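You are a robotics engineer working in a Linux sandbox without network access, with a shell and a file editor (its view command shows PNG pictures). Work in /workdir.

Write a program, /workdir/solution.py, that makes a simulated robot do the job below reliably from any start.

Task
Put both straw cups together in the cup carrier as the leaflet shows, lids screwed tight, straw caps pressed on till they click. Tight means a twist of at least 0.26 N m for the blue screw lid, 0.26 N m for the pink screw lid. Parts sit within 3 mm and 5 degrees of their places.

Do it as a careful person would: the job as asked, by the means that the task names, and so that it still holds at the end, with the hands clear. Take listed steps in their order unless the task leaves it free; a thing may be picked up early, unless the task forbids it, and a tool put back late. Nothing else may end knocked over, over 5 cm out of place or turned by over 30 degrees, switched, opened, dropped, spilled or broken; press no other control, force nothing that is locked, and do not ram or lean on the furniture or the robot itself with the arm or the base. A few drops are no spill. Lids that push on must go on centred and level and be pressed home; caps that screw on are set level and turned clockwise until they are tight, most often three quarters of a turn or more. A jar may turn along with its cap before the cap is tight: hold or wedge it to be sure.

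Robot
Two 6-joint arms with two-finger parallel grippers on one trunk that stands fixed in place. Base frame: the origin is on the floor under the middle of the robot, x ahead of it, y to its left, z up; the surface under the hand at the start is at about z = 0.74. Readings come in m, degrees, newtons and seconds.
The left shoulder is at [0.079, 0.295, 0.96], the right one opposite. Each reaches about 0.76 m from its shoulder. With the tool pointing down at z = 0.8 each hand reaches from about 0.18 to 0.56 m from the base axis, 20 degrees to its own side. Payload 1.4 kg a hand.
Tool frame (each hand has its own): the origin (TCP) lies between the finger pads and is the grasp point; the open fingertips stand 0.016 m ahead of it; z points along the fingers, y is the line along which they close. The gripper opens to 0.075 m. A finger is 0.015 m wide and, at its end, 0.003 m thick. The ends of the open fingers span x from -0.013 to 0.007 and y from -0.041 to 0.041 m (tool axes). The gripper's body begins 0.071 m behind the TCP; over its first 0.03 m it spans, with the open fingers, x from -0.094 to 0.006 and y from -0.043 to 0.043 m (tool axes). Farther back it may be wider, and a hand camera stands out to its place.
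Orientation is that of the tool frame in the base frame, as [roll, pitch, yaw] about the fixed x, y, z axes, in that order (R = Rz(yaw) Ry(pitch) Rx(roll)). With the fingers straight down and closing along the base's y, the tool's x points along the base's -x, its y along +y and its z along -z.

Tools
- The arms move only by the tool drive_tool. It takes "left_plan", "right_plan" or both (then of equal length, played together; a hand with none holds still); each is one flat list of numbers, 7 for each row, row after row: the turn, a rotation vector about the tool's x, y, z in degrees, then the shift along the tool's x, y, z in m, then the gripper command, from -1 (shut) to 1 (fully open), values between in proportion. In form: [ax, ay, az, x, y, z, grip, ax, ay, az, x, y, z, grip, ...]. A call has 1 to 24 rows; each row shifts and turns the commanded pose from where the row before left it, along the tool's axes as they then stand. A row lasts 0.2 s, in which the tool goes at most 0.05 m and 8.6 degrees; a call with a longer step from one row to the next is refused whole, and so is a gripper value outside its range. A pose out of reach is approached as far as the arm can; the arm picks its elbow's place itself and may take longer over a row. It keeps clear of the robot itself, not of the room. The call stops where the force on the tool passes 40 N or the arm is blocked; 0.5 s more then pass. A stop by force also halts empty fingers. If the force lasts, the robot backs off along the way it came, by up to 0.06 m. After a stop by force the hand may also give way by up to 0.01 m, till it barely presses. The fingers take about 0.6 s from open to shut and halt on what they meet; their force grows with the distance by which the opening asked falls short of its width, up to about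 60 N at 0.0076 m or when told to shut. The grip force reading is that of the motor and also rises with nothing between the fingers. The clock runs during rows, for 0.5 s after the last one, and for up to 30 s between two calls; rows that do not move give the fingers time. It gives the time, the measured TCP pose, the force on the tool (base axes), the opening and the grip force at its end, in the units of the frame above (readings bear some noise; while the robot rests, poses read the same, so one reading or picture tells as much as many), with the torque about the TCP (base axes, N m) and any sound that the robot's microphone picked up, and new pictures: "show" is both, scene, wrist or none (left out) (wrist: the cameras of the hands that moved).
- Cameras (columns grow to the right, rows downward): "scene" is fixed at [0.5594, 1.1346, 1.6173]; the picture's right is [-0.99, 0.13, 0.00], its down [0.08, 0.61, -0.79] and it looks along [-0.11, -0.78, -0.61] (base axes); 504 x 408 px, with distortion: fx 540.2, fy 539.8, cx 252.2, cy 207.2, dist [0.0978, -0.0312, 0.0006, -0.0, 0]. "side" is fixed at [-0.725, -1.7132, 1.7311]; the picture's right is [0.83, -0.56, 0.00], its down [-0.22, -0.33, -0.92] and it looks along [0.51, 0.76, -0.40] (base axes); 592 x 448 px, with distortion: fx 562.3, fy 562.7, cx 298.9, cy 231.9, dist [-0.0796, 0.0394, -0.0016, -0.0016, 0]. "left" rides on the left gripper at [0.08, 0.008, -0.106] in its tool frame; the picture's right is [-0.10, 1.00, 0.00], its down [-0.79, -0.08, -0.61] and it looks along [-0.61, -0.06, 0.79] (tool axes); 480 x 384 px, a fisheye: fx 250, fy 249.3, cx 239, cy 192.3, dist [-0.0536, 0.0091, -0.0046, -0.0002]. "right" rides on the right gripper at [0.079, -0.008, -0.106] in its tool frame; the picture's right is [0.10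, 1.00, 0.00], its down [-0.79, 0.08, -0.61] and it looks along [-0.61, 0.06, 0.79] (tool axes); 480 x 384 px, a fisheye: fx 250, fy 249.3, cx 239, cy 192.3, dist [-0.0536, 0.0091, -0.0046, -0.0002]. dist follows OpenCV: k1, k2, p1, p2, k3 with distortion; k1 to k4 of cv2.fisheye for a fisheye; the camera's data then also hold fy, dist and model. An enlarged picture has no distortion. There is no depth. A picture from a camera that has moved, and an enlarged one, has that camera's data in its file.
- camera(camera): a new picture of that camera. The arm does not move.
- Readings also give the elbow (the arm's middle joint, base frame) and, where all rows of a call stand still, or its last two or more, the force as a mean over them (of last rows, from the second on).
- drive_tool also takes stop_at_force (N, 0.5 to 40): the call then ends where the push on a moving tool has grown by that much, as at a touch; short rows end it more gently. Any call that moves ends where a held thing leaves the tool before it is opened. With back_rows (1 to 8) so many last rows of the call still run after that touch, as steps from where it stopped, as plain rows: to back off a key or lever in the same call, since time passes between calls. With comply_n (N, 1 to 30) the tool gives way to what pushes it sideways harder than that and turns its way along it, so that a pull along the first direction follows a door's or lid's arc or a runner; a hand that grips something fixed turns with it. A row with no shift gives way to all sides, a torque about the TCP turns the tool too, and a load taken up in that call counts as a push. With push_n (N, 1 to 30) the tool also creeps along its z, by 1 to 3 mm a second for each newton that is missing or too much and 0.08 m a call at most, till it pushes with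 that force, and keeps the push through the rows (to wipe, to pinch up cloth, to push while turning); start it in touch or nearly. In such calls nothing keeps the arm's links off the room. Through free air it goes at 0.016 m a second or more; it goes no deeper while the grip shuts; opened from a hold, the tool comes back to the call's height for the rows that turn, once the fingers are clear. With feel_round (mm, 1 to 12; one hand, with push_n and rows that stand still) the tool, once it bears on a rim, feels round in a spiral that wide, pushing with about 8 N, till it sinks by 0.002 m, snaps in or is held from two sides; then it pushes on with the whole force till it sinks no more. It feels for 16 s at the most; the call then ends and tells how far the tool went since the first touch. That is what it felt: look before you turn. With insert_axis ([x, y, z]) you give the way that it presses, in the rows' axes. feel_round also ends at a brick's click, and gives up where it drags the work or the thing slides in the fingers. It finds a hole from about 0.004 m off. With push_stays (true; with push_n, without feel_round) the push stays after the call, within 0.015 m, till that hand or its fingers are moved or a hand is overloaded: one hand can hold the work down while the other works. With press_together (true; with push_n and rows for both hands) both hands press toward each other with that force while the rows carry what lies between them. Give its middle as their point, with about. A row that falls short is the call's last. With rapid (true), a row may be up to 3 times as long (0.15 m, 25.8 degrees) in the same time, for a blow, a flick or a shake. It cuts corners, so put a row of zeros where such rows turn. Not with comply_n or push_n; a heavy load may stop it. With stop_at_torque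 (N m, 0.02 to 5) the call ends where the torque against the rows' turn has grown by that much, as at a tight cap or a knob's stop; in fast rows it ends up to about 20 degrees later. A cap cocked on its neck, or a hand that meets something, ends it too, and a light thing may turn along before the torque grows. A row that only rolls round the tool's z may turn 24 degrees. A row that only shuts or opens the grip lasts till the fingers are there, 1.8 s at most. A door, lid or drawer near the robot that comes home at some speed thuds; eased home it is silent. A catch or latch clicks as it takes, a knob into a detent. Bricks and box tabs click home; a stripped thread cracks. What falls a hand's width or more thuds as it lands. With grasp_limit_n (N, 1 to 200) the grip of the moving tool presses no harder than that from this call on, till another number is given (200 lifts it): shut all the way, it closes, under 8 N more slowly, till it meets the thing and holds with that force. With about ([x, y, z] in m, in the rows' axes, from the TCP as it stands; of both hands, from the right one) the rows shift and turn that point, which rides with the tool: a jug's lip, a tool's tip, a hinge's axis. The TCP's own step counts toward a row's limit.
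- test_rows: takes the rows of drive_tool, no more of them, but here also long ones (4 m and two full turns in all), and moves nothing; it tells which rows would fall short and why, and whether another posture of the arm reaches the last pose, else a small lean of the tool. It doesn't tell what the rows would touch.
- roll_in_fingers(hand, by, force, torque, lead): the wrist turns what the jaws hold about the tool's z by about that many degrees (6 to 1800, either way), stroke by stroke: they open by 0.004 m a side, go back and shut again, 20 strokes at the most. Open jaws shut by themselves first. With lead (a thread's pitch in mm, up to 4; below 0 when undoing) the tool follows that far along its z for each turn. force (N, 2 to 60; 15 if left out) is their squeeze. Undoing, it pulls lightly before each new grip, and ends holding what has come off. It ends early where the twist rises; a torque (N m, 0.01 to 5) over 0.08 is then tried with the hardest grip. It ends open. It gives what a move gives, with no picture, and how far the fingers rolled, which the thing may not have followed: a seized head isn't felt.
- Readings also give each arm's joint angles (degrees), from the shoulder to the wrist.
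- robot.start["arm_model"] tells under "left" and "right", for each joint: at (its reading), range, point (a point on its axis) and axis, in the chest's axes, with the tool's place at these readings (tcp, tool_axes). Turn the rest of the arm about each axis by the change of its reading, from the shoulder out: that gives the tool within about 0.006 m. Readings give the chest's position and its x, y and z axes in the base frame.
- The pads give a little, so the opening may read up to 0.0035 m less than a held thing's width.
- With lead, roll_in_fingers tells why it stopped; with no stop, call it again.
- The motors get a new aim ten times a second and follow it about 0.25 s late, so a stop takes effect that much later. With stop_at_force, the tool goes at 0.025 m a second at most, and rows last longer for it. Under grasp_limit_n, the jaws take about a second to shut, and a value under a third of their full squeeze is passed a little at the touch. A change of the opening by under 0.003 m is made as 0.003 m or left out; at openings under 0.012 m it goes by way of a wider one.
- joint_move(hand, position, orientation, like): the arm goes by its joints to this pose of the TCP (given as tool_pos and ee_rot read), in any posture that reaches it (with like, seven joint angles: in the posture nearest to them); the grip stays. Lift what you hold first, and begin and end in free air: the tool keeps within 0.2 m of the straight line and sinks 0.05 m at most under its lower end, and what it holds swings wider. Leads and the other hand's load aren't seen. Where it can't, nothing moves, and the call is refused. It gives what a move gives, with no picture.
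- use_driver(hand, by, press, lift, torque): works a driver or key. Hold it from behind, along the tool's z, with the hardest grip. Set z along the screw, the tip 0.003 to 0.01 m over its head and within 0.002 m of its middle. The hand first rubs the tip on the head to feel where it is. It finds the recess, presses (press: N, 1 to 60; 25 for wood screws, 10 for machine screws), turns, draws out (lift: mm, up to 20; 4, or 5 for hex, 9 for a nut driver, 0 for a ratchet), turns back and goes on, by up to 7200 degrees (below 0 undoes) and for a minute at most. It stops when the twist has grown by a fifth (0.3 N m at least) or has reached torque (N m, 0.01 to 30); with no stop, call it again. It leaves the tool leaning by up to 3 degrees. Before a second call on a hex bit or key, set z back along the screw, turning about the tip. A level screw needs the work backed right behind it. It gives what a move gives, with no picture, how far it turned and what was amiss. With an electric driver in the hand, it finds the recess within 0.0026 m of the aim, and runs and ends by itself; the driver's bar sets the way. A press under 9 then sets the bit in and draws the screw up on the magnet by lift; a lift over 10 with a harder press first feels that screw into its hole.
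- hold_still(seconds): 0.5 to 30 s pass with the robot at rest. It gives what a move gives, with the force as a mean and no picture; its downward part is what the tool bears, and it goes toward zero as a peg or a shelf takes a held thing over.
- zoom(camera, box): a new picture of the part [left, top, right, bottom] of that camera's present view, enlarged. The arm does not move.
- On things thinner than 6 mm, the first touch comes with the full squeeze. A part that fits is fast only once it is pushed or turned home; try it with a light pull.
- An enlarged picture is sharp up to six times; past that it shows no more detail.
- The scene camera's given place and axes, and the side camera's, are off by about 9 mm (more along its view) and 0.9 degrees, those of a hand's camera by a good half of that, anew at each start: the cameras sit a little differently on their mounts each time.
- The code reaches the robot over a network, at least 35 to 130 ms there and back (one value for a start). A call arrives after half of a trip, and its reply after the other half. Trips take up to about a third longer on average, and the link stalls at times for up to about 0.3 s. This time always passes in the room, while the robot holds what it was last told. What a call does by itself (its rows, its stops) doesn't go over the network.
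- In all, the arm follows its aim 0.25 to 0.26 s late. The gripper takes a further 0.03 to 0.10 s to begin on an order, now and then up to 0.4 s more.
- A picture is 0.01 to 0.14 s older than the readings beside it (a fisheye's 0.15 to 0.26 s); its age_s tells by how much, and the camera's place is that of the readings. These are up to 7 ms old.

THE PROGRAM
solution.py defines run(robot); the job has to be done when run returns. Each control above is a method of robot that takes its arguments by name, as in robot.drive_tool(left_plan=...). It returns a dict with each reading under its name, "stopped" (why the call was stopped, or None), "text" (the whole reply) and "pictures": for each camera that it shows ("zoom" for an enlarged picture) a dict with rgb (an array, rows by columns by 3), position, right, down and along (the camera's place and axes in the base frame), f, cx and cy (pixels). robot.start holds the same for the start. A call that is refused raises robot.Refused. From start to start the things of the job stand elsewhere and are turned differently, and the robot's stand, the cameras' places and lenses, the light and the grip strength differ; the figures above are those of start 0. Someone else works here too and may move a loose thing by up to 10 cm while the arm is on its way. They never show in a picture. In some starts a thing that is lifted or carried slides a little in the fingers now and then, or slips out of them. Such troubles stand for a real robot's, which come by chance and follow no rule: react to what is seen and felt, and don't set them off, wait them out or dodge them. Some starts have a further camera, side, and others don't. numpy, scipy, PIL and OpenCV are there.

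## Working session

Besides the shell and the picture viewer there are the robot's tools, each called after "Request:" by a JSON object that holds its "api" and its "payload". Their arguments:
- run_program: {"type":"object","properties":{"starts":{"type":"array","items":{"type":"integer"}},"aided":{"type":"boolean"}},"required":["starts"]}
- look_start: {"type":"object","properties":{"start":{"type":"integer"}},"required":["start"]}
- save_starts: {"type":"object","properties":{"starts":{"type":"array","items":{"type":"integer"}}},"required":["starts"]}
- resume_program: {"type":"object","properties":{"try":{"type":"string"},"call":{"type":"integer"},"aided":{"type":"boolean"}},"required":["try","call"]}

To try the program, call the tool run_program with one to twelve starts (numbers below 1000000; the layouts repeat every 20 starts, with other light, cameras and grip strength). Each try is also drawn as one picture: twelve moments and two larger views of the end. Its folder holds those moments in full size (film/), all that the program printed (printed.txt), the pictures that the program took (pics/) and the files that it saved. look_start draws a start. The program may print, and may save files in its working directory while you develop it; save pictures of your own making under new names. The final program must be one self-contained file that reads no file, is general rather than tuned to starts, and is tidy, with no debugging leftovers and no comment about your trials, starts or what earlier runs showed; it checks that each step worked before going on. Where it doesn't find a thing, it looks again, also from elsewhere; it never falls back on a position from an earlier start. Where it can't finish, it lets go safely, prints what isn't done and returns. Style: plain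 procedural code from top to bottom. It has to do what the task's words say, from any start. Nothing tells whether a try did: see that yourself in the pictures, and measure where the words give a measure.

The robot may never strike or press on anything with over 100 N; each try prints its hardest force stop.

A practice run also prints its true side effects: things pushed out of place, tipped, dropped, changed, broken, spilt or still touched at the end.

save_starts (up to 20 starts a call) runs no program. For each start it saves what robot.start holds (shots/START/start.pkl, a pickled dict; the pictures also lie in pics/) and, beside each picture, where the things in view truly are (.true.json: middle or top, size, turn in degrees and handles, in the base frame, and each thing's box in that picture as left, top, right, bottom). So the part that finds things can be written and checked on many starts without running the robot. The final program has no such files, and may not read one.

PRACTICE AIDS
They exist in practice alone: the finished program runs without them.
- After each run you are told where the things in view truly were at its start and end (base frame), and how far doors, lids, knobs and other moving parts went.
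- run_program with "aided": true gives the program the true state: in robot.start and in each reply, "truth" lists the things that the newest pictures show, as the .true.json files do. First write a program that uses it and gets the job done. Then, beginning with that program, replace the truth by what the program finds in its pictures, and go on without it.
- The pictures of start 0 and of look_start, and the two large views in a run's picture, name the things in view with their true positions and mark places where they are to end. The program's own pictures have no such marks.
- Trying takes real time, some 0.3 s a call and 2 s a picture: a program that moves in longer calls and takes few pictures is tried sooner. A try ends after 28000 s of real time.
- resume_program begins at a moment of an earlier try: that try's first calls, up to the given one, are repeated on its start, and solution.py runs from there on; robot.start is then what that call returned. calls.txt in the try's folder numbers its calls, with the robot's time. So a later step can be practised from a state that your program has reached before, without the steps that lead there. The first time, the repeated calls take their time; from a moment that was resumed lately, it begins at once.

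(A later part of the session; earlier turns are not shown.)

View /workdir/v/z.png

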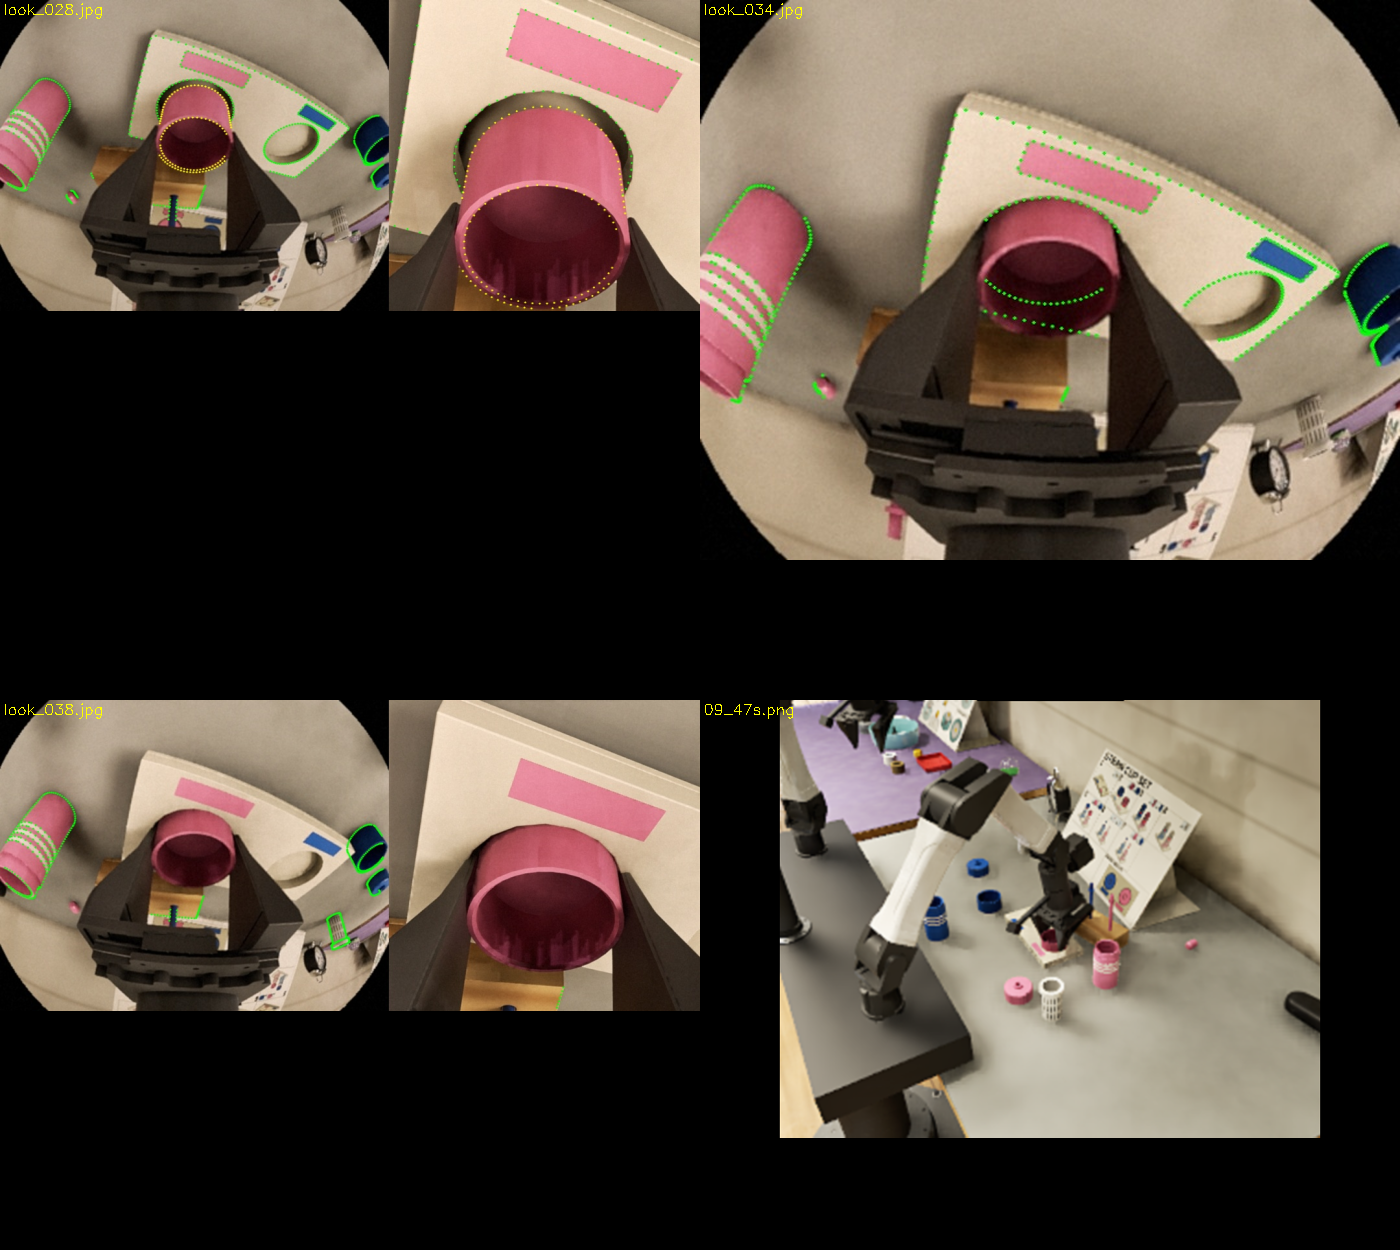

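```bash
cd /workdir; ls; wc -l src/*.py dev/*.py; cat src/a_base.py src/b_vision.py
```

```text
__pycache__
all.txt
dev
pics
runs
shots
solution.py
src
start0
v
   218 src/a_base.py
   374 src/b_vision.py
   254 src/c_motion.py
   103 src/d_look.py
    93 src/f_plan.py
   114 src/g_skills.py
    14 dev/cam.py
    30 dev/common.py
    35 dev/e1.py
    50 dev/e2.py
    49 dev/e3.py
    26 dev/e4.py
    12 dev/e5.py
   144 dev/fit0.py
    49 dev/hook.py
    40 dev/kin.py
    10 dev/load.py
    13 dev/mont.py
    10 dev/t1.py
    29 dev/t10.py
    22 dev/t11.py
     7 dev/t12.py
    67 dev/t13.py
    13 dev/t14.py
    18 dev/t15.py
    19 dev/t16.py
    29 dev/t17.py
    17 dev/t18.py
    17 dev/t2.py
    50 dev/t3.py
    30 dev/t4.py
    11 dev/t5.py
    25 dev/t6.py
    11 dev/t7.py
    14 dev/t8.py
    50 dev/t9.py
  2067 total
"""Put two straw cups together in their carrier.

The hand cameras find the parts by fitting their known outlines. The same fit tells where
each hand truly is, so the arms' errors are learnt on the way. Lengths are in metres (shape
tables in millimetres), angles in degrees unless a rotation vector holds them.
"""
import cv2
import numpy as np
from scipy.linalg import block_diag
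from scipy.spatial.distance import cdist
from scipy.spatial.transform import Rotation

TABLE = 0.74
UP = np.array([0.0, 0.0, 1.0])
HANDS = ("left", "right")
COLOURS = ("blue", "pink")

things = {}
arms = {}
errors = {}


class Trouble(Exception):
    """A step did not work out."""


# ---------------------------------------------------------------- geometry

def rot(vector):
    return cv2.Rodrigues(np.asarray(vector, float))[0]


def rotvec(R):
    return Rotation.from_matrix(R).as_rotvec()


def about(axis, degrees):
    return rot(np.radians(degrees) * np.eye(3)["xyz".index(axis)])


def unit(v):
    return v / (np.linalg.norm(v, axis=-1, keepdims=True) + 1e-12)


def skew(v):
    return np.array([[0, -v[2], v[1]], [v[2], 0, -v[0]], [-v[1], v[0], 0]])


def angle(a, b):
    return np.degrees(np.arccos(np.clip(unit(a) @ unit(b), -1, 1)))


def swing(a, b):
    """The shortest turn that takes direction a to direction b."""
    return rot(unit(np.cross(a, b)) * np.radians(angle(a, b)))


def compose(a, b):
    return a[0] + a[1] @ b[0], a[1] @ b[1]


def inverse(a):
    return -a[1].T @ a[0], a[1].T


def shifted(pose, by):
    return pose[0] + by, pose[1]


def twisted(pose, twist):
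    return pose[0] + twist[3:], rot(twist[:3]) @ pose[1]


def twist_between(a, b):
    return np.r_[rotvec(b[1] @ a[1].T), b[0] - a[0]]


# ---------------------------------------------------------------- the arms' kinematics

SIDE = {"left": 1, "right": -1}
FINGERS_DOWN = np.diag([-1.0, 1.0, -1.0])
WRIST_TO_TCP = np.array([-0.044, 0.0, -0.1663])
JOINT_LOW = np.array([-140.0, -88, 2, -88, -88, -118])
JOINT_HIGH = np.array([140.0, 118, 175, 88, 88, 118])


def arm_base(hand):
    return np.array([0.06, 0.3 * SIDE[hand], 0.96])


def chain(hand, q):
    """A point on each joint's axis, the axes, and the tool's pose."""
    base = arm_base(hand)
    R1 = about("z", q[0])
    shoulder = base + 0.02 * R1[:, 0]
    elbow = shoulder + 0.264 * (R1 @ about("y", q[1]))[:, 2]
    forearm_end = elbow + R1 @ about("y", q[1] + q[2] - 90) @ [0.245, 0, 0.06]
    R4 = R1 @ about("y", q[1] + q[2] + q[3] - 180)
    wrist = forearm_end - 0.074 * R4[:, 2]
    R6 = R4 @ about("x", q[4]) @ about("z", q[5])
    points = np.array([base, shoulder, elbow, forearm_end, wrist, wrist])
    axes = np.array([UP, R1[:, 1], R1[:, 1], R1[:, 1], R4[:, 0], R6[:, 2]])
    return points, axes, (wrist + R6 @ WRIST_TO_TCP, R6 @ FINGERS_DOWN)


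def tool_at(hand, q):
    return chain(hand, q)[2]


def jacobian(hand, q):
    points, axes, (tcp, _) = chain(hand, q)
    return np.vstack([axes.T, np.cross(axes, tcp - points).T])


def joints_for(hand, pose):
    """The joint angles for a tool pose; out of reach, the elbow's is beyond its range."""
    G = pose[1] @ FINGERS_DOWN
    w = pose[0] - G @ WRIST_TO_TCP - arm_base(hand)
    turn = np.degrees(np.arctan2(w[1], w[0]))
    M = about("z", -turn) @ G
    pitch = np.arctan2(M[0, 2], M[2, 2])
    lean, roll = -np.arcsin(np.clip(M[1, 2], -1, 1)), np.arctan2(M[1, 0], M[1, 1])
    out, up = np.hypot(w[0], w[1]) - 0.02 + 0.074 * np.sin(pitch), w[2] + 0.074 * np.cos(pitch)
    span, upper, fore = np.hypot(out, up), 0.264, np.hypot(0.245, 0.06)
    bend = np.arccos(np.clip((span ** 2 - upper ** 2 - fore ** 2) / (2 * upper * fore), -1, 1))
    lift = np.arctan2(out, up) - np.arctan2(fore * np.sin(bend), upper + fore * np.cos(bend))
    lift, bend, pitch, lean, roll = np.degrees([lift, bend, pitch, lean, roll])
    elbow = bend + 13.76
    q = np.array([turn, lift, elbow, pitch - lift - elbow + 180, lean, roll])
    if span > upper + fore:
        q[2] = 1 - 1000 * (span - upper - fore)
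    return q


def joint_room(q):
    """Degrees to the nearest joint limit; a nearly straight elbow counts as one."""
    return min((q - JOINT_LOW).min(), (JOINT_HIGH - q).min(), (q[2] - 24) / 2)


# ---------------------------------------------------------------- where the hands truly are
# The true pose differs from the read one by a twist. That twist is a Gaussian process over
# the postures: offsets and slow drifts of the joints, their play, and errors of the mounts.

JOINT_OFFSET = np.radians([1.0, 1.0, 1.2, 2.0, 2.0, 3.0])
JOINT_DRIFT = np.radians([0.3, 0.4, 0.4, 0.5, 0.5, 0.5])
JOINT_PLAY = np.radians([0.15, 0.12, 0.12, 0.2, 0.2, 0.25])
MOUNT_ERROR = np.r_[np.radians([0.7, 0.7, 0.7]), 0.003, 0.003, 0.003]
TOOL_ERROR = np.r_[np.radians([0.7, 0.7, 0.7]), 0.001, 0.001, 0.001]
LOOSE_ERROR = np.r_[np.radians([0.3, 0.3, 0.3]), 0.001, 0.001, 0.001]
MAP_ERROR = np.r_[0, 0, np.radians(3), 0.02, 0.02, 0.005]


def posture(hand, q):
    """What the error process needs to know about a posture."""
    tcp, R = tool_at(hand, q)

    def lever(point):
        return np.block([[np.eye(3), np.zeros((3, 3))], [-skew(tcp - point), np.eye(3)]])

    J = jacobian(hand, q)
    fixed = np.hstack([J * JOINT_OFFSET, lever(arm_base(hand)) * MOUNT_ERROR,
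                       np.kron(np.eye(2), R) * TOOL_ERROR])
    return dict(hand=hand, q=q, J=J, fixed=fixed, map=lever([0.45, 0, TABLE]) * MAP_ERROR,
                travel=arms[hand]["travel"] + abs(q - arms[hand]["q"]))


def covariance(rows, columns):
    def stack(postures, key):
        return np.array([p[key] for p in postures])

    def outer(key, weight=None):
        a, b = stack(rows, key), stack(columns, key)
        if weight is None:
            return np.einsum("aik,bjk->aibj", a, b)
        return np.einsum("aik,abk,bjk->aibj", a, weight, b)

    apart = stack(rows, "q")[:, None] - stack(columns, "q")
    near = np.exp(-0.5 * ((apart / 45) ** 2).sum(2))
    moved = abs(stack(rows, "travel")[:, None] - stack(columns, "travel"))
    joints = near[..., None] * JOINT_DRIFT ** 2 + np.exp(-moved / 6) * JOINT_PLAY ** 2
    own = outer("fixed") + outer("J", joints) + np.einsum("ab,ij->aibj", near, np.diag(LOOSE_ERROR ** 2))
    same = stack(rows, "hand")[:, None] == stack(columns, "hand")
    return (own * same[:, None, :, None] + outer("map")).reshape(6 * len(rows), -1)


def learn(view, information):
    """Take in the tool pose that was fitted to a view, with the information it carries."""
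    (expected,), doubt = errors_at([view["posture"]])
    twist = twist_between(view["read"], view["tool"])
    evidence = information @ twist + np.linalg.solve(doubt, twist - expected)
    fixes = errors.get("fixes", [])[-79:] + [dict(view["posture"], information=information, evidence=evidence)]
    known = block_diag(*[fix["information"] for fix in fixes])
    gain = np.linalg.inv(np.eye(len(known)) + known @ covariance(fixes, fixes))
    errors.update(fixes=fixes, weights=gain @ np.concatenate([fix["evidence"] for fix in fixes]), certainty=gain @ known)


def errors_at(postures):
    """The expected twists from the read poses to the true ones, and their covariance."""
    prior = covariance(postures, postures)
    if not errors:
        return np.zeros((len(postures), 6)), prior
    link = covariance(postures, errors["fixes"])
    return (link @ errors["weights"]).reshape(-1, 6), prior - link @ errors["certainty"] @ link.T


def true_pose(hand, q=None):
    q = arms[hand]["q"] if q is None else q
    return twisted(tool_at(hand, q), errors_at([posture(hand, q)])[0][0])


def true_joints(hand, pose):
    """The joint readings at which the tool truly has this pose."""
    q = joints_for(hand, pose)
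    for _ in range(2):
        q = joints_for(hand, twisted(pose, -errors_at([posture(hand, q)])[0][0]))
    return q


# ---------------------------------------------------------------- shapes (mm)
# Round parts: the outer profile as (radius, height), from the bottom up, and rings marked on
# them as (radius, height, face, which side is the brighter or coloured one).

PROFILE = {
    "bumper": [(28.6, 0), (29.55, 1.5), (29.55, 32)],
    "cup": [(24.3, 0), (26, 1.5), (26, 82), (24.2, 82), (24.2, 94)],
    "basket": [(19, 0), (19, 69.6), (23.5, 69.6), (23.5, 79)],
    "lid": [(29, 0), (29, 22), (27.3, 24.5), (8.2, 24.5), (8.2, 30)],
    "straw": [(3.9, 0), (3.9, 111.5), (6.7, 111.5), (6.7, 114.5), (3.9, 114.5), (3.9, 129), (3.4, 130)],
    "cap": [(9, 0), (9, 19), (5.3, 24)],
}
RINGS = {
    "bumper": [(26.35, 32, "top", 1)],
    "cup": [(20.45, 94, "top", 1)],
    "basket": [(17, 79, "top", 1)],
    "lid": [(5.5, 30, "top", 1)],
    "straw": [],
    "cap": [(4.5, 0, "bottom", 1)],
}
STRIPES = (47.9, 52.4, 56.9, 61.4, 65.9, 70.4)
CARRIER = (100, 49, 16.6)
POCKET = (52, 3, 30.5)
LABEL = (24, -44.7, -32)
STAND = (60, 30, 40)
LEAFLET = (210, 300, 30)
LEAFLET_DISC = (64, 137.5, 52, 21)
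CHANNEL = {"blue": 0, "pink": 1, "white": 2, "wood": 3}

# A finger, as (x, y beyond half the opening, z) in the tool frame.
FINGER_EDGE = [(7.3, 7.3, -14.4), (7.6, 1.85, 13.6), (5.8, 0.2, 15.4), (-5.5, 0.0, 14.6), (-33.1, 0.9, -17.3)]
FINGER_BASE = [(4, 4, -56), (7, 25, -45), (7, 31, -66), (6, 7, -70), (-60, 5, -62), (-60, 31, -66)]
CAMERA_AT = np.array([0.0795, 0.0078, -0.1055])

edge_cache = {}


def ring(radius, height, middle=(0, 0)):
    """Points on a level circle, and the radial directions there."""
    turn = np.linspace(0, 2 * np.pi, int(max(28, 2.2 * radius)), endpoint=False)
    radial = np.c_[np.cos(turn), np.sin(turn), 0 * turn]
    return radius * radial + [*middle, height], radial


def samples(points, along, inward, channel, face, other=None, fine=False):
    """Edge samples. With two faces they count where the outline runs, else where the face shows."""
    columns = [points, along, inward, face, face if other is None else other]
    flags = [channel, other is not None, fine]
    return np.hstack([np.broadcast_to(c, points.shape) for c in columns] + [np.tile(flags, (len(points), 1))])


def rectangle(x0, x1, y0, y1, height, channel, spacing, sign=1):
    corners = np.array([(x0, y0, height), (x1, y0, height), (x1, y1, height), (x0, y1, height)], float)
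    sides = []
    for a, b in zip(corners, np.roll(corners, -1, 0)):
        count = int(max(3, np.linalg.norm(b - a) / spacing))
        points = a + np.outer((np.arange(count) + 0.5) / count, b - a)
        sides.append(samples(points, unit(b - a), sign * np.cross(UP, unit(b - a)), channel, UP))
    return sides


def fixed_edges(kind, colour):
    """The edges of a thing that stay in place whichever way it is seen."""
    channel, light, edges = CHANNEL[colour], CHANNEL["white"], []
    if kind == "carrier":
        x, y, top = CARRIER
        edges += rectangle(-x, x, -y, y, top, light, 5)
        for name, middle in zip(COLOURS, (-POCKET[0], POCKET[0])):
            points, radial = ring(POCKET[2], top, (middle, POCKET[1]))
            edges.append(samples(points, np.cross(UP, radial), radial, light, UP, fine=True))
            edges += rectangle(middle - LABEL[0], middle + LABEL[0], *LABEL[1:], top, CHANNEL[name], 3)
    elif kind == "stand":
        x, y, top = STAND
        for side in rectangle(-x, x, -y, y, top, channel, 4):
            edges.append(samples(side[:, :3], side[:, 3:6], side[:, 6:9] - UP, channel, UP, -side[:, 6:9]))
    elif kind == "leaflet":
        for name, middle in zip(COLOURS, LEAFLET_DISC):
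            points, radial = ring(LEAFLET_DISC[3], 0, (middle, LEAFLET_DISC[2]))
            edges.append(samples(points, np.cross(UP, radial), -radial, CHANNEL[name], UP))
            edges += rectangle(middle - 17, middle + 17, 18.5, 27.5, 0, CHANNEL[name], 4)
        edges += rectangle(30, 171.5, 15.5, 84.5, 0, light, 5, sign=-1)
    else:
        corners = np.array([(0, 0)] + PROFILE[kind] + [(0, PROFILE[kind][-1][1])], float)
        runs = unit(np.diff(corners, axis=0))
        for (radius, height), before, after in zip(corners[1:-1], runs[:-1], runs[1:]):
            if before[0] * after[1] - before[1] * after[0] > 0:
                points, radial = ring(radius, height)
                a, b = (run[1] * radial - run[0] * UP for run in (before, after))
                edges.append(samples(points, np.cross(UP, radial), -a - b, channel, a, b))
        for radius, height, face, sign in RINGS[kind]:
            points, radial = ring(radius, height)
            edges.append(samples(points, np.cross(UP, radial), sign * radial, light, UP if face == "top" else -UP))
        for i, height in enumerate(STRIPES if kind == "cup" else ()):
            points, radial = ring(PROFILE["cup"][1][0], height)
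            edges.append(samples(points, np.cross(UP, radial), UP if i % 2 else -UP, channel, radial, fine=True)[::2])
    return np.vstack(edges)


def edges_of(thing, eye):
    """A thing's edges as seen from a point: places, directions, inward vectors, channels, fineness."""
    kind, (p, R) = thing["kind"], thing["pose"]
    key = kind, thing["colour"]
    if key not in edge_cache:
        edge_cache[key] = fixed_edges(*key)
    edges, eye = edge_cache[key], 1000 * R.T @ (eye - p)
    view = unit(eye - edges[:, :3])
    a, b = (view * edges[:, 9:12]).sum(1), (view * edges[:, 12:15]).sum(1)
    edges = [edges[np.where(edges[:, 16] > 0, a * b < 0, a > 0.2)]]
    profile = PROFILE.get(kind, [])
    for (radius, low), (radius_above, high) in zip(profile, profile[1:]):
        if radius == radius_above and np.hypot(*eye[:2]) > 1.3 * radius:
            count = int(max(3, min(high - low, 60) / 2.5))
            heights = low + (high - low) * (np.arange(count) + 0.5) / count
            for sign in (-1, 1):
                turn = np.arctan2(eye[1], eye[0]) + sign * np.arccos(radius / np.hypot(*eye[:2]))
                radial = np.array([np.cos(turn), np.sin(turn), 0])
                edges.append(samples(radius * radial + np.outer(heights, UP), UP, -radial,
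                                     CHANNEL[thing["colour"]], radial))
    edges = np.vstack(edges)
    return (p + edges[:, :3] @ (thing.get("squeeze", np.eye(3)) @ R).T / 1000, edges[:, 3:6] @ R.T,
            edges[:, 6:9] @ R.T, edges[:, 15].astype(int), edges[:, 17] > 0)


def solids(kind):
    """A thing as cylinders (radius, low, high) or as one box (low corner, high corner)."""
    if kind in PROFILE:
        profile = PROFILE[kind]
        return [((r0 + r1) / 2000, z0 / 1000, z1 / 1000)
                for (r0, z0), (r1, z1) in zip(profile, profile[1:]) if z1 > z0]
    if kind == "leaflet":
        return [(np.array([-LEAFLET[0], 0, -6]) / 1000, np.array([LEAFLET[0], LEAFLET[1], 0]) / 1000)]
    size = np.array(CARRIER if kind == "carrier" else STAND) / 1000
    return [(size * [-1, -1, 0], size)]


def hidden(points, eye, among):
    """Which points have one of these things between them and the eye."""
    covered, skin = np.zeros(len(points), bool), 0.0005
    for thing in among:
        p, R = thing["pose"][0], np.linalg.inv(thing.get("squeeze", np.eye(3))) @ thing["pose"][1]
        start, ray = (points - p) @ R, (eye - points) @ R + 1e-9
        for solid in solids(thing["kind"]):
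            if len(solid) == 2:
                a, b = (solid[0] + skin - start) / ray, (solid[1] - skin - start) / ray
                enter, leave = np.minimum(a, b).max(1), np.maximum(a, b).min(1)
            else:
                radius, low, high = solid
                a, b = (low + skin / 2 - start[:, 2]) / ray[:, 2], (high - skin / 2 - start[:, 2]) / ray[:, 2]
                run = (ray[:, :2] ** 2).sum(1)
                middle = -(start[:, :2] * ray[:, :2]).sum(1) / run
                half = middle ** 2 - ((start[:, :2] ** 2).sum(1) - (radius - skin) ** 2) / run
                half = np.sqrt(np.maximum(half, 0))
                enter = np.maximum(np.minimum(a, b), middle - half)
                leave = np.minimum(np.maximum(a, b), middle + half)
            covered |= np.minimum(leave, 1) > np.maximum(enter, 0) + 1e-6
    return covered


# ---------------------------------------------------------------- pictures

def nominal_mount(hand):
    s = SIDE[hand]
    return CAMERA_AT * [1, s, 1], about("z", 90 + 5.6 * s) @ about("x", -37.74)


def project(picture, points):
    """Pixels of points given in the camera's frame."""
    x, y, z = points.T
    if picture.get("model") == "fisheye":
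        off = np.hypot(x, y) + 1e-12
        turn = np.minimum(np.arctan2(off, z), 1.6)
        scale = turn * np.polyval([*picture["dist"][::-1], 1], turn ** 2) / off
    else:
        scale = 1 / np.maximum(z, 1e-3)
    return np.c_[picture["f"] * x * scale + picture["cx"], picture.get("fy", picture["f"]) * y * scale + picture["cy"]]


def pixels(picture, camera, points):
    return project(picture, (np.atleast_2d(points) - camera[0]) @ camera[1])


def on_level(picture, camera, pixel, height):
    """Where the ray through a pixel of a fisheye picture meets a level plane."""
    x, y = (pixel[0] - picture["cx"]) / picture["f"], (pixel[1] - picture["cy"]) / picture["fy"]
    turn = off = np.hypot(x, y) + 1e-9
    for _ in range(8):
        turn = off / np.polyval([*picture["dist"][::-1], 1], turn ** 2)
    ray = camera[1] @ [np.sin(turn) * x / off, np.sin(turn) * y / off, np.cos(turn)]
    return camera[0] + ray * (height - camera[0][2]) / min(ray[2], -1e-3)


def finger_points(outline, gap, side):
    return (np.array(outline) + [0, 500 * gap, 0]) * [1, side, 1] / 1000


def free_pixels(picture, mount, gap):
    """Where a picture shows neither the hand's own gripper nor the lens's dark corners."""
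    height, width = picture["rgb"].shape[:2]
    free = np.full((height, width), 255, np.uint8)
    if picture.get("model") == "fisheye":
        v, u = np.mgrid[:height, :width]
        free[np.hypot(u - picture["cx"], v - picture["cy"]) > 236] = 0
    body = np.array([(x, y, z) for x in (0.008, -0.09) for y in (-0.05, 0, 0.05) for z in (-0.068, -0.13)])
    parts = [body]
    for side in (-1, 1):
        edge, base = finger_points(FINGER_EDGE, gap, side), finger_points(FINGER_BASE, gap, side)
        parts += [edge, np.vstack([edge[[0, 3, 4]], base])]
    for part in parts:
        part = (part[:, None] + np.linspace(0, 1, 5)[:, None, None, None] * (part - part[:, None])).reshape(-1, 3)
        hull = cv2.convexHull(np.clip(pixels(picture, mount, part), -8000, 8000).astype(np.int32))
        cv2.fillConvexPoly(free, hull, 0)
    margin = 2 * int(1.5 + picture["f"] / 200) + 1
    return cv2.erode(free, np.ones((margin, margin), np.uint8), borderValue=0) > 0


def prepare(picture, hand, gap):
    """A picture with even colours and a mask of the pixels that show the room."""
    arm = arms[hand]
    image = cv2.GaussianBlur(picture["rgb"].astype(np.float32), (0, 0), 0.7 if picture["f"] < 400 else 1.1)
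    return dict(picture, image=image * arm["balance"], free=free_pixels(picture, arm["mount"], gap))


def tones(rgb):
    """How blue, how pink, how bright and how wood-coloured pixels are; a part's edge steps by about 1."""
    r, g, b = np.moveaxis(rgb, -1, 0)
    total = r + g + b + 30
    return np.stack([np.clip((b - r) / total / 0.25, 0, 1),
                     np.clip((r - g + np.minimum(b - g, 0)) / total / 0.09, 0, 1),
                     np.log(r + g + 20) / 0.22,
                     np.clip((g - b) / total / 0.08, 0, 1)], -1)


def find_edges(picture, at, inward, channel, reach):
    """Along each line across an expected edge, the offset of the best step of the right kind."""
    offsets = np.arange(-np.ceil(reach) - 3, np.ceil(reach) + 3.1, 0.5)
    line = (at[:, None] + inward[:, None] * offsets[:, None]).astype(np.float32)
    rgb = cv2.remap(picture["image"], line[..., 0], line[..., 1], cv2.INTER_LINEAR, borderMode=cv2.BORDER_REPLICATE)
    free = cv2.remap(picture["free"].view(np.uint8), line[..., 0], line[..., 1], cv2.INTER_NEAREST)[:, 4:-4] > 0
    row = np.arange(len(at))
    tone = tones(rgb)[row, :, channel]
    step = np.clip(tone[:, 8:] - tone[:, :-8], 0, 1.5)
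    slope = ((rgb[:, 5:-3] - rgb[:, 3:-5]) * unit(rgb[:, 8:] - rgb[:, :-8])).sum(2)
    offsets, peak = offsets[4:-4], np.zeros(step.shape, bool)
    peak[:, 1:-1] = (slope[:, 1:-1] >= slope[:, :-2]) & (slope[:, 1:-1] > np.maximum(slope[:, 2:], 1.5))
    score = peak * free * (step > 0.3) * step * np.exp(-0.5 * (offsets / reach) ** 2)
    best = np.clip(score.argmax(1), 1, len(offsets) - 2)
    before, top, after = (slope[row, best + k] for k in (-1, 0, 1))
    offset = offsets[best] + 0.25 * np.clip((before - after) / np.minimum(before - 2 * top + after, -1e-6), -1, 1)
    return offset, np.minimum(step[row, best], 1) * (score[row, best] > 0)


def measure(picture, camera, edges, reach):
    """Match edges in a picture: which are in view, their offsets and strengths, and d(offset)/d(point)."""
    points, along, inward, channel = edges
    at = pixels(picture, camera, points)
    height, width = picture["free"].shape
    u, v = np.round(at).astype(int).T
    seen = picture["free"][np.clip(v, 0, height - 1), np.clip(u, 0, width - 1)]
    seen &= (points - camera[0]) @ camera[1][:, 2] > 0.02
    if not seen.any():
        return seen, np.zeros(0), np.zeros(0), np.zeros((0, 3))
    at = at[seen]
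    slopes = np.stack([pixels(picture, camera, points[seen] + d) - at for d in 1e-5 * np.eye(3)], 2) / 1e-5
    tangent = unit(np.einsum("nij,nj->ni", slopes, along[seen]))
    normal = np.c_[tangent[:, 1], -tangent[:, 0]]
    normal *= np.where(np.einsum("ni,nij,nj->n", normal, slopes, inward[seen]) < 0, -1, 1)[:, None]
    offset, strength = find_edges(picture, at, normal, channel[seen], reach)
    return seen, offset, strength, np.einsum("ni,nij->nj", normal, slopes)


def narrowing(widest):
    return [reach for reach in (22, 16, 12, 9, 7, 5, 4, 3, 2.5) if reach <= widest] + [2, 2]


def match(view, items, blockers, reach):
    """All matches of the items' edges in a view: points, owners, offsets, strengths and slopes."""
    camera = compose(view["tool"], view["mount"])
    parts = [edges_of(item, camera[0]) for item in items]
    owner = np.concatenate([np.full(len(part[0]), i) for i, part in enumerate(parts)])
    *edges, fine = (np.concatenate(column) for column in zip(*parts))
    use = ~hidden(edges[0], camera[0], [*items, *blockers]) & (~fine | (reach <= 3))
    edges, owner, found = [column[use] for column in edges], owner[use], []
    for picture in view["pictures"]:
        zoom = max(1, picture["f"] / 250) ** (0.9 if reach > 3 else 0.6)
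        seen, offset, strength, slope = measure(picture, camera, edges, reach * zoom)
        found.append((edges[0][seen], owner[seen], offset / zoom, strength, slope / zoom))
    return [np.concatenate(column) for column in zip(*found)]


def fit(views, doubt, items, widest, blockers=()):
    """Fit the views' tool poses and the items' poses to the pictures, in place.

    doubt is the covariance of the tools' twists. Each item is a thing with a covariance of its
    own under "doubt"; a "held" one moves with the tool. The items get "shown" (edge samples in
    each view) and "fitting" (those of them that fit). Returns the covariance after the fit.
    """
    first = 6 * len(views)
    prior = block_diag(*[np.linalg.inv(block + 1e-12 * np.eye(len(block)))
                         for block in [doubt] + [item["doubt"] for item in items]])
    riding = np.array([bool(item.get("held")) for item in items])
    total = np.zeros(len(prior))
    for reach in narrowing(widest):
        pivots = np.array([item["pose"][0] + item["pose"][1][:, 2] * item.get("pivot", 0) for item in items])
        rows = []
        for v, view in enumerate(views):
            points, owner, offset, strength, slope = match(view, items, blockers, reach)
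            J = np.zeros((len(points), len(prior)))
            J[:, 6 * v:6 * v + 6] = -np.c_[np.cross(points - view["tool"][0], slope), slope] * ~riding[owner, None]
            J[np.arange(len(points))[:, None], first + 6 * owner[:, None] + np.arange(6)] = np.c_[
                np.cross(points - pivots[owner], slope), slope]
            noise = (0.2 + 0.04 * reach) ** 2 + (0.0001 * np.linalg.norm(slope, axis=1)) ** 2
            crowd = np.maximum(1, np.bincount(owner, minlength=len(items))[owner] / 30)
            rows.append((J, offset, strength / noise / crowd, owner * len(views) + v))
        J, offset, weight, group = (np.concatenate(column) for column in zip(*rows))
        step = np.zeros(len(prior))
        for width in (1, 0.6, 0.4, 0.3, 0.3):
            robust = weight / (1 + ((offset - J @ step) / (width * reach)) ** 2) ** 2
            information = J.T @ (J * robust[:, None]) + prior
            step = np.linalg.solve(information, J.T @ (robust * offset) - prior @ total)
        total += step
        before = views[0]["tool"]
        for view, twist in zip(views, step.reshape(-1, 6)):
            view["tool"] = twisted(view["tool"], twist)
        for item, pivot, twist, rides in zip(items, pivots, step[first:].reshape(-1, 6), riding):
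            turn = rot(twist[:3])
            item["pose"] = pivot + twist[3:] + turn @ (item["pose"][0] - pivot), turn @ item["pose"][1]
            if rides:
                item["pose"] = compose(views[0]["tool"], compose(inverse(before), item["pose"]))
    fitting = (weight > 0) & (abs(offset - J @ step) < 1)
    for key, which in (("shown", group), ("fitting", group[fitting])):
        for item, counts in zip(items, np.bincount(which, minlength=len(items) * len(views)).reshape(len(items), -1)):
            item[key] = counts
    return np.linalg.inv(information)


def support(item):
    return item["fitting"].sum() / max(1, item["shown"].sum())


def finger_edges(gap):
    rows = []
    for side in (-1, 1):
        corners = finger_points(FINGER_EDGE, gap, side)
        inside = corners[[0, 1, 3, 4]].mean(0)
        for a, b, count in zip(corners, corners[1:], (24, 6, 10, 24)):
            points = a + np.outer((np.arange(count) + 0.5) / count, b - a)
            rows.append(np.c_[points, np.tile(unit(b - a), (count, 1)), points - inside])
    rows = np.vstack(rows)
    return rows[:, :3], rows[:, 3:6], rows[:, 6:], np.full(len(rows), CHANNEL["white"])


def calibrate_camera(hand, pictures, gap):
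    """Find the camera's colour cast, and its true place on the hand from the open fingers."""
    mount = nominal_mount(hand)
    free = free_pixels(pictures[0], mount, gap)
    free[170:] = False
    grey = np.median(np.concatenate([picture["rgb"][free] for picture in pictures]), axis=0)
    arms[hand]["balance"] = (grey.mean() / grey).astype(np.float32)
    brightest = np.max([picture["rgb"] for picture in pictures], axis=0).astype(np.float32)
    image = cv2.GaussianBlur(np.minimum(brightest, 0.8 * grey.mean()), (0, 0), 0.7)
    picture = dict(pictures[0], image=image, free=np.ones(free.shape, bool))
    edges, total = finger_edges(gap), np.zeros(6)
    prior = np.diag(np.r_[np.radians([0.35] * 3), [0.004] * 3] ** -2.0)
    for reach in narrowing(16):
        seen, offset, strength, slope = measure(picture, mount, edges, reach)
        J, step = -np.c_[np.cross(edges[0][seen] - mount[0], slope), slope], np.zeros(6)
        for width in (1, 0.6, 0.4, 0.3):
            weight = strength / (1 + ((offset - J @ step) / (width * reach)) ** 2) / (0.25 * reach) ** 2
            step = np.linalg.solve(J.T @ (J * weight[:, None]) + prior, J.T @ (weight * offset) - prior @ total)
        mount, total = twisted(mount, step), total + step
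    arms[hand]["mount"] = mount
    return np.mean((strength > 0) & (abs(offset) < 1))
```

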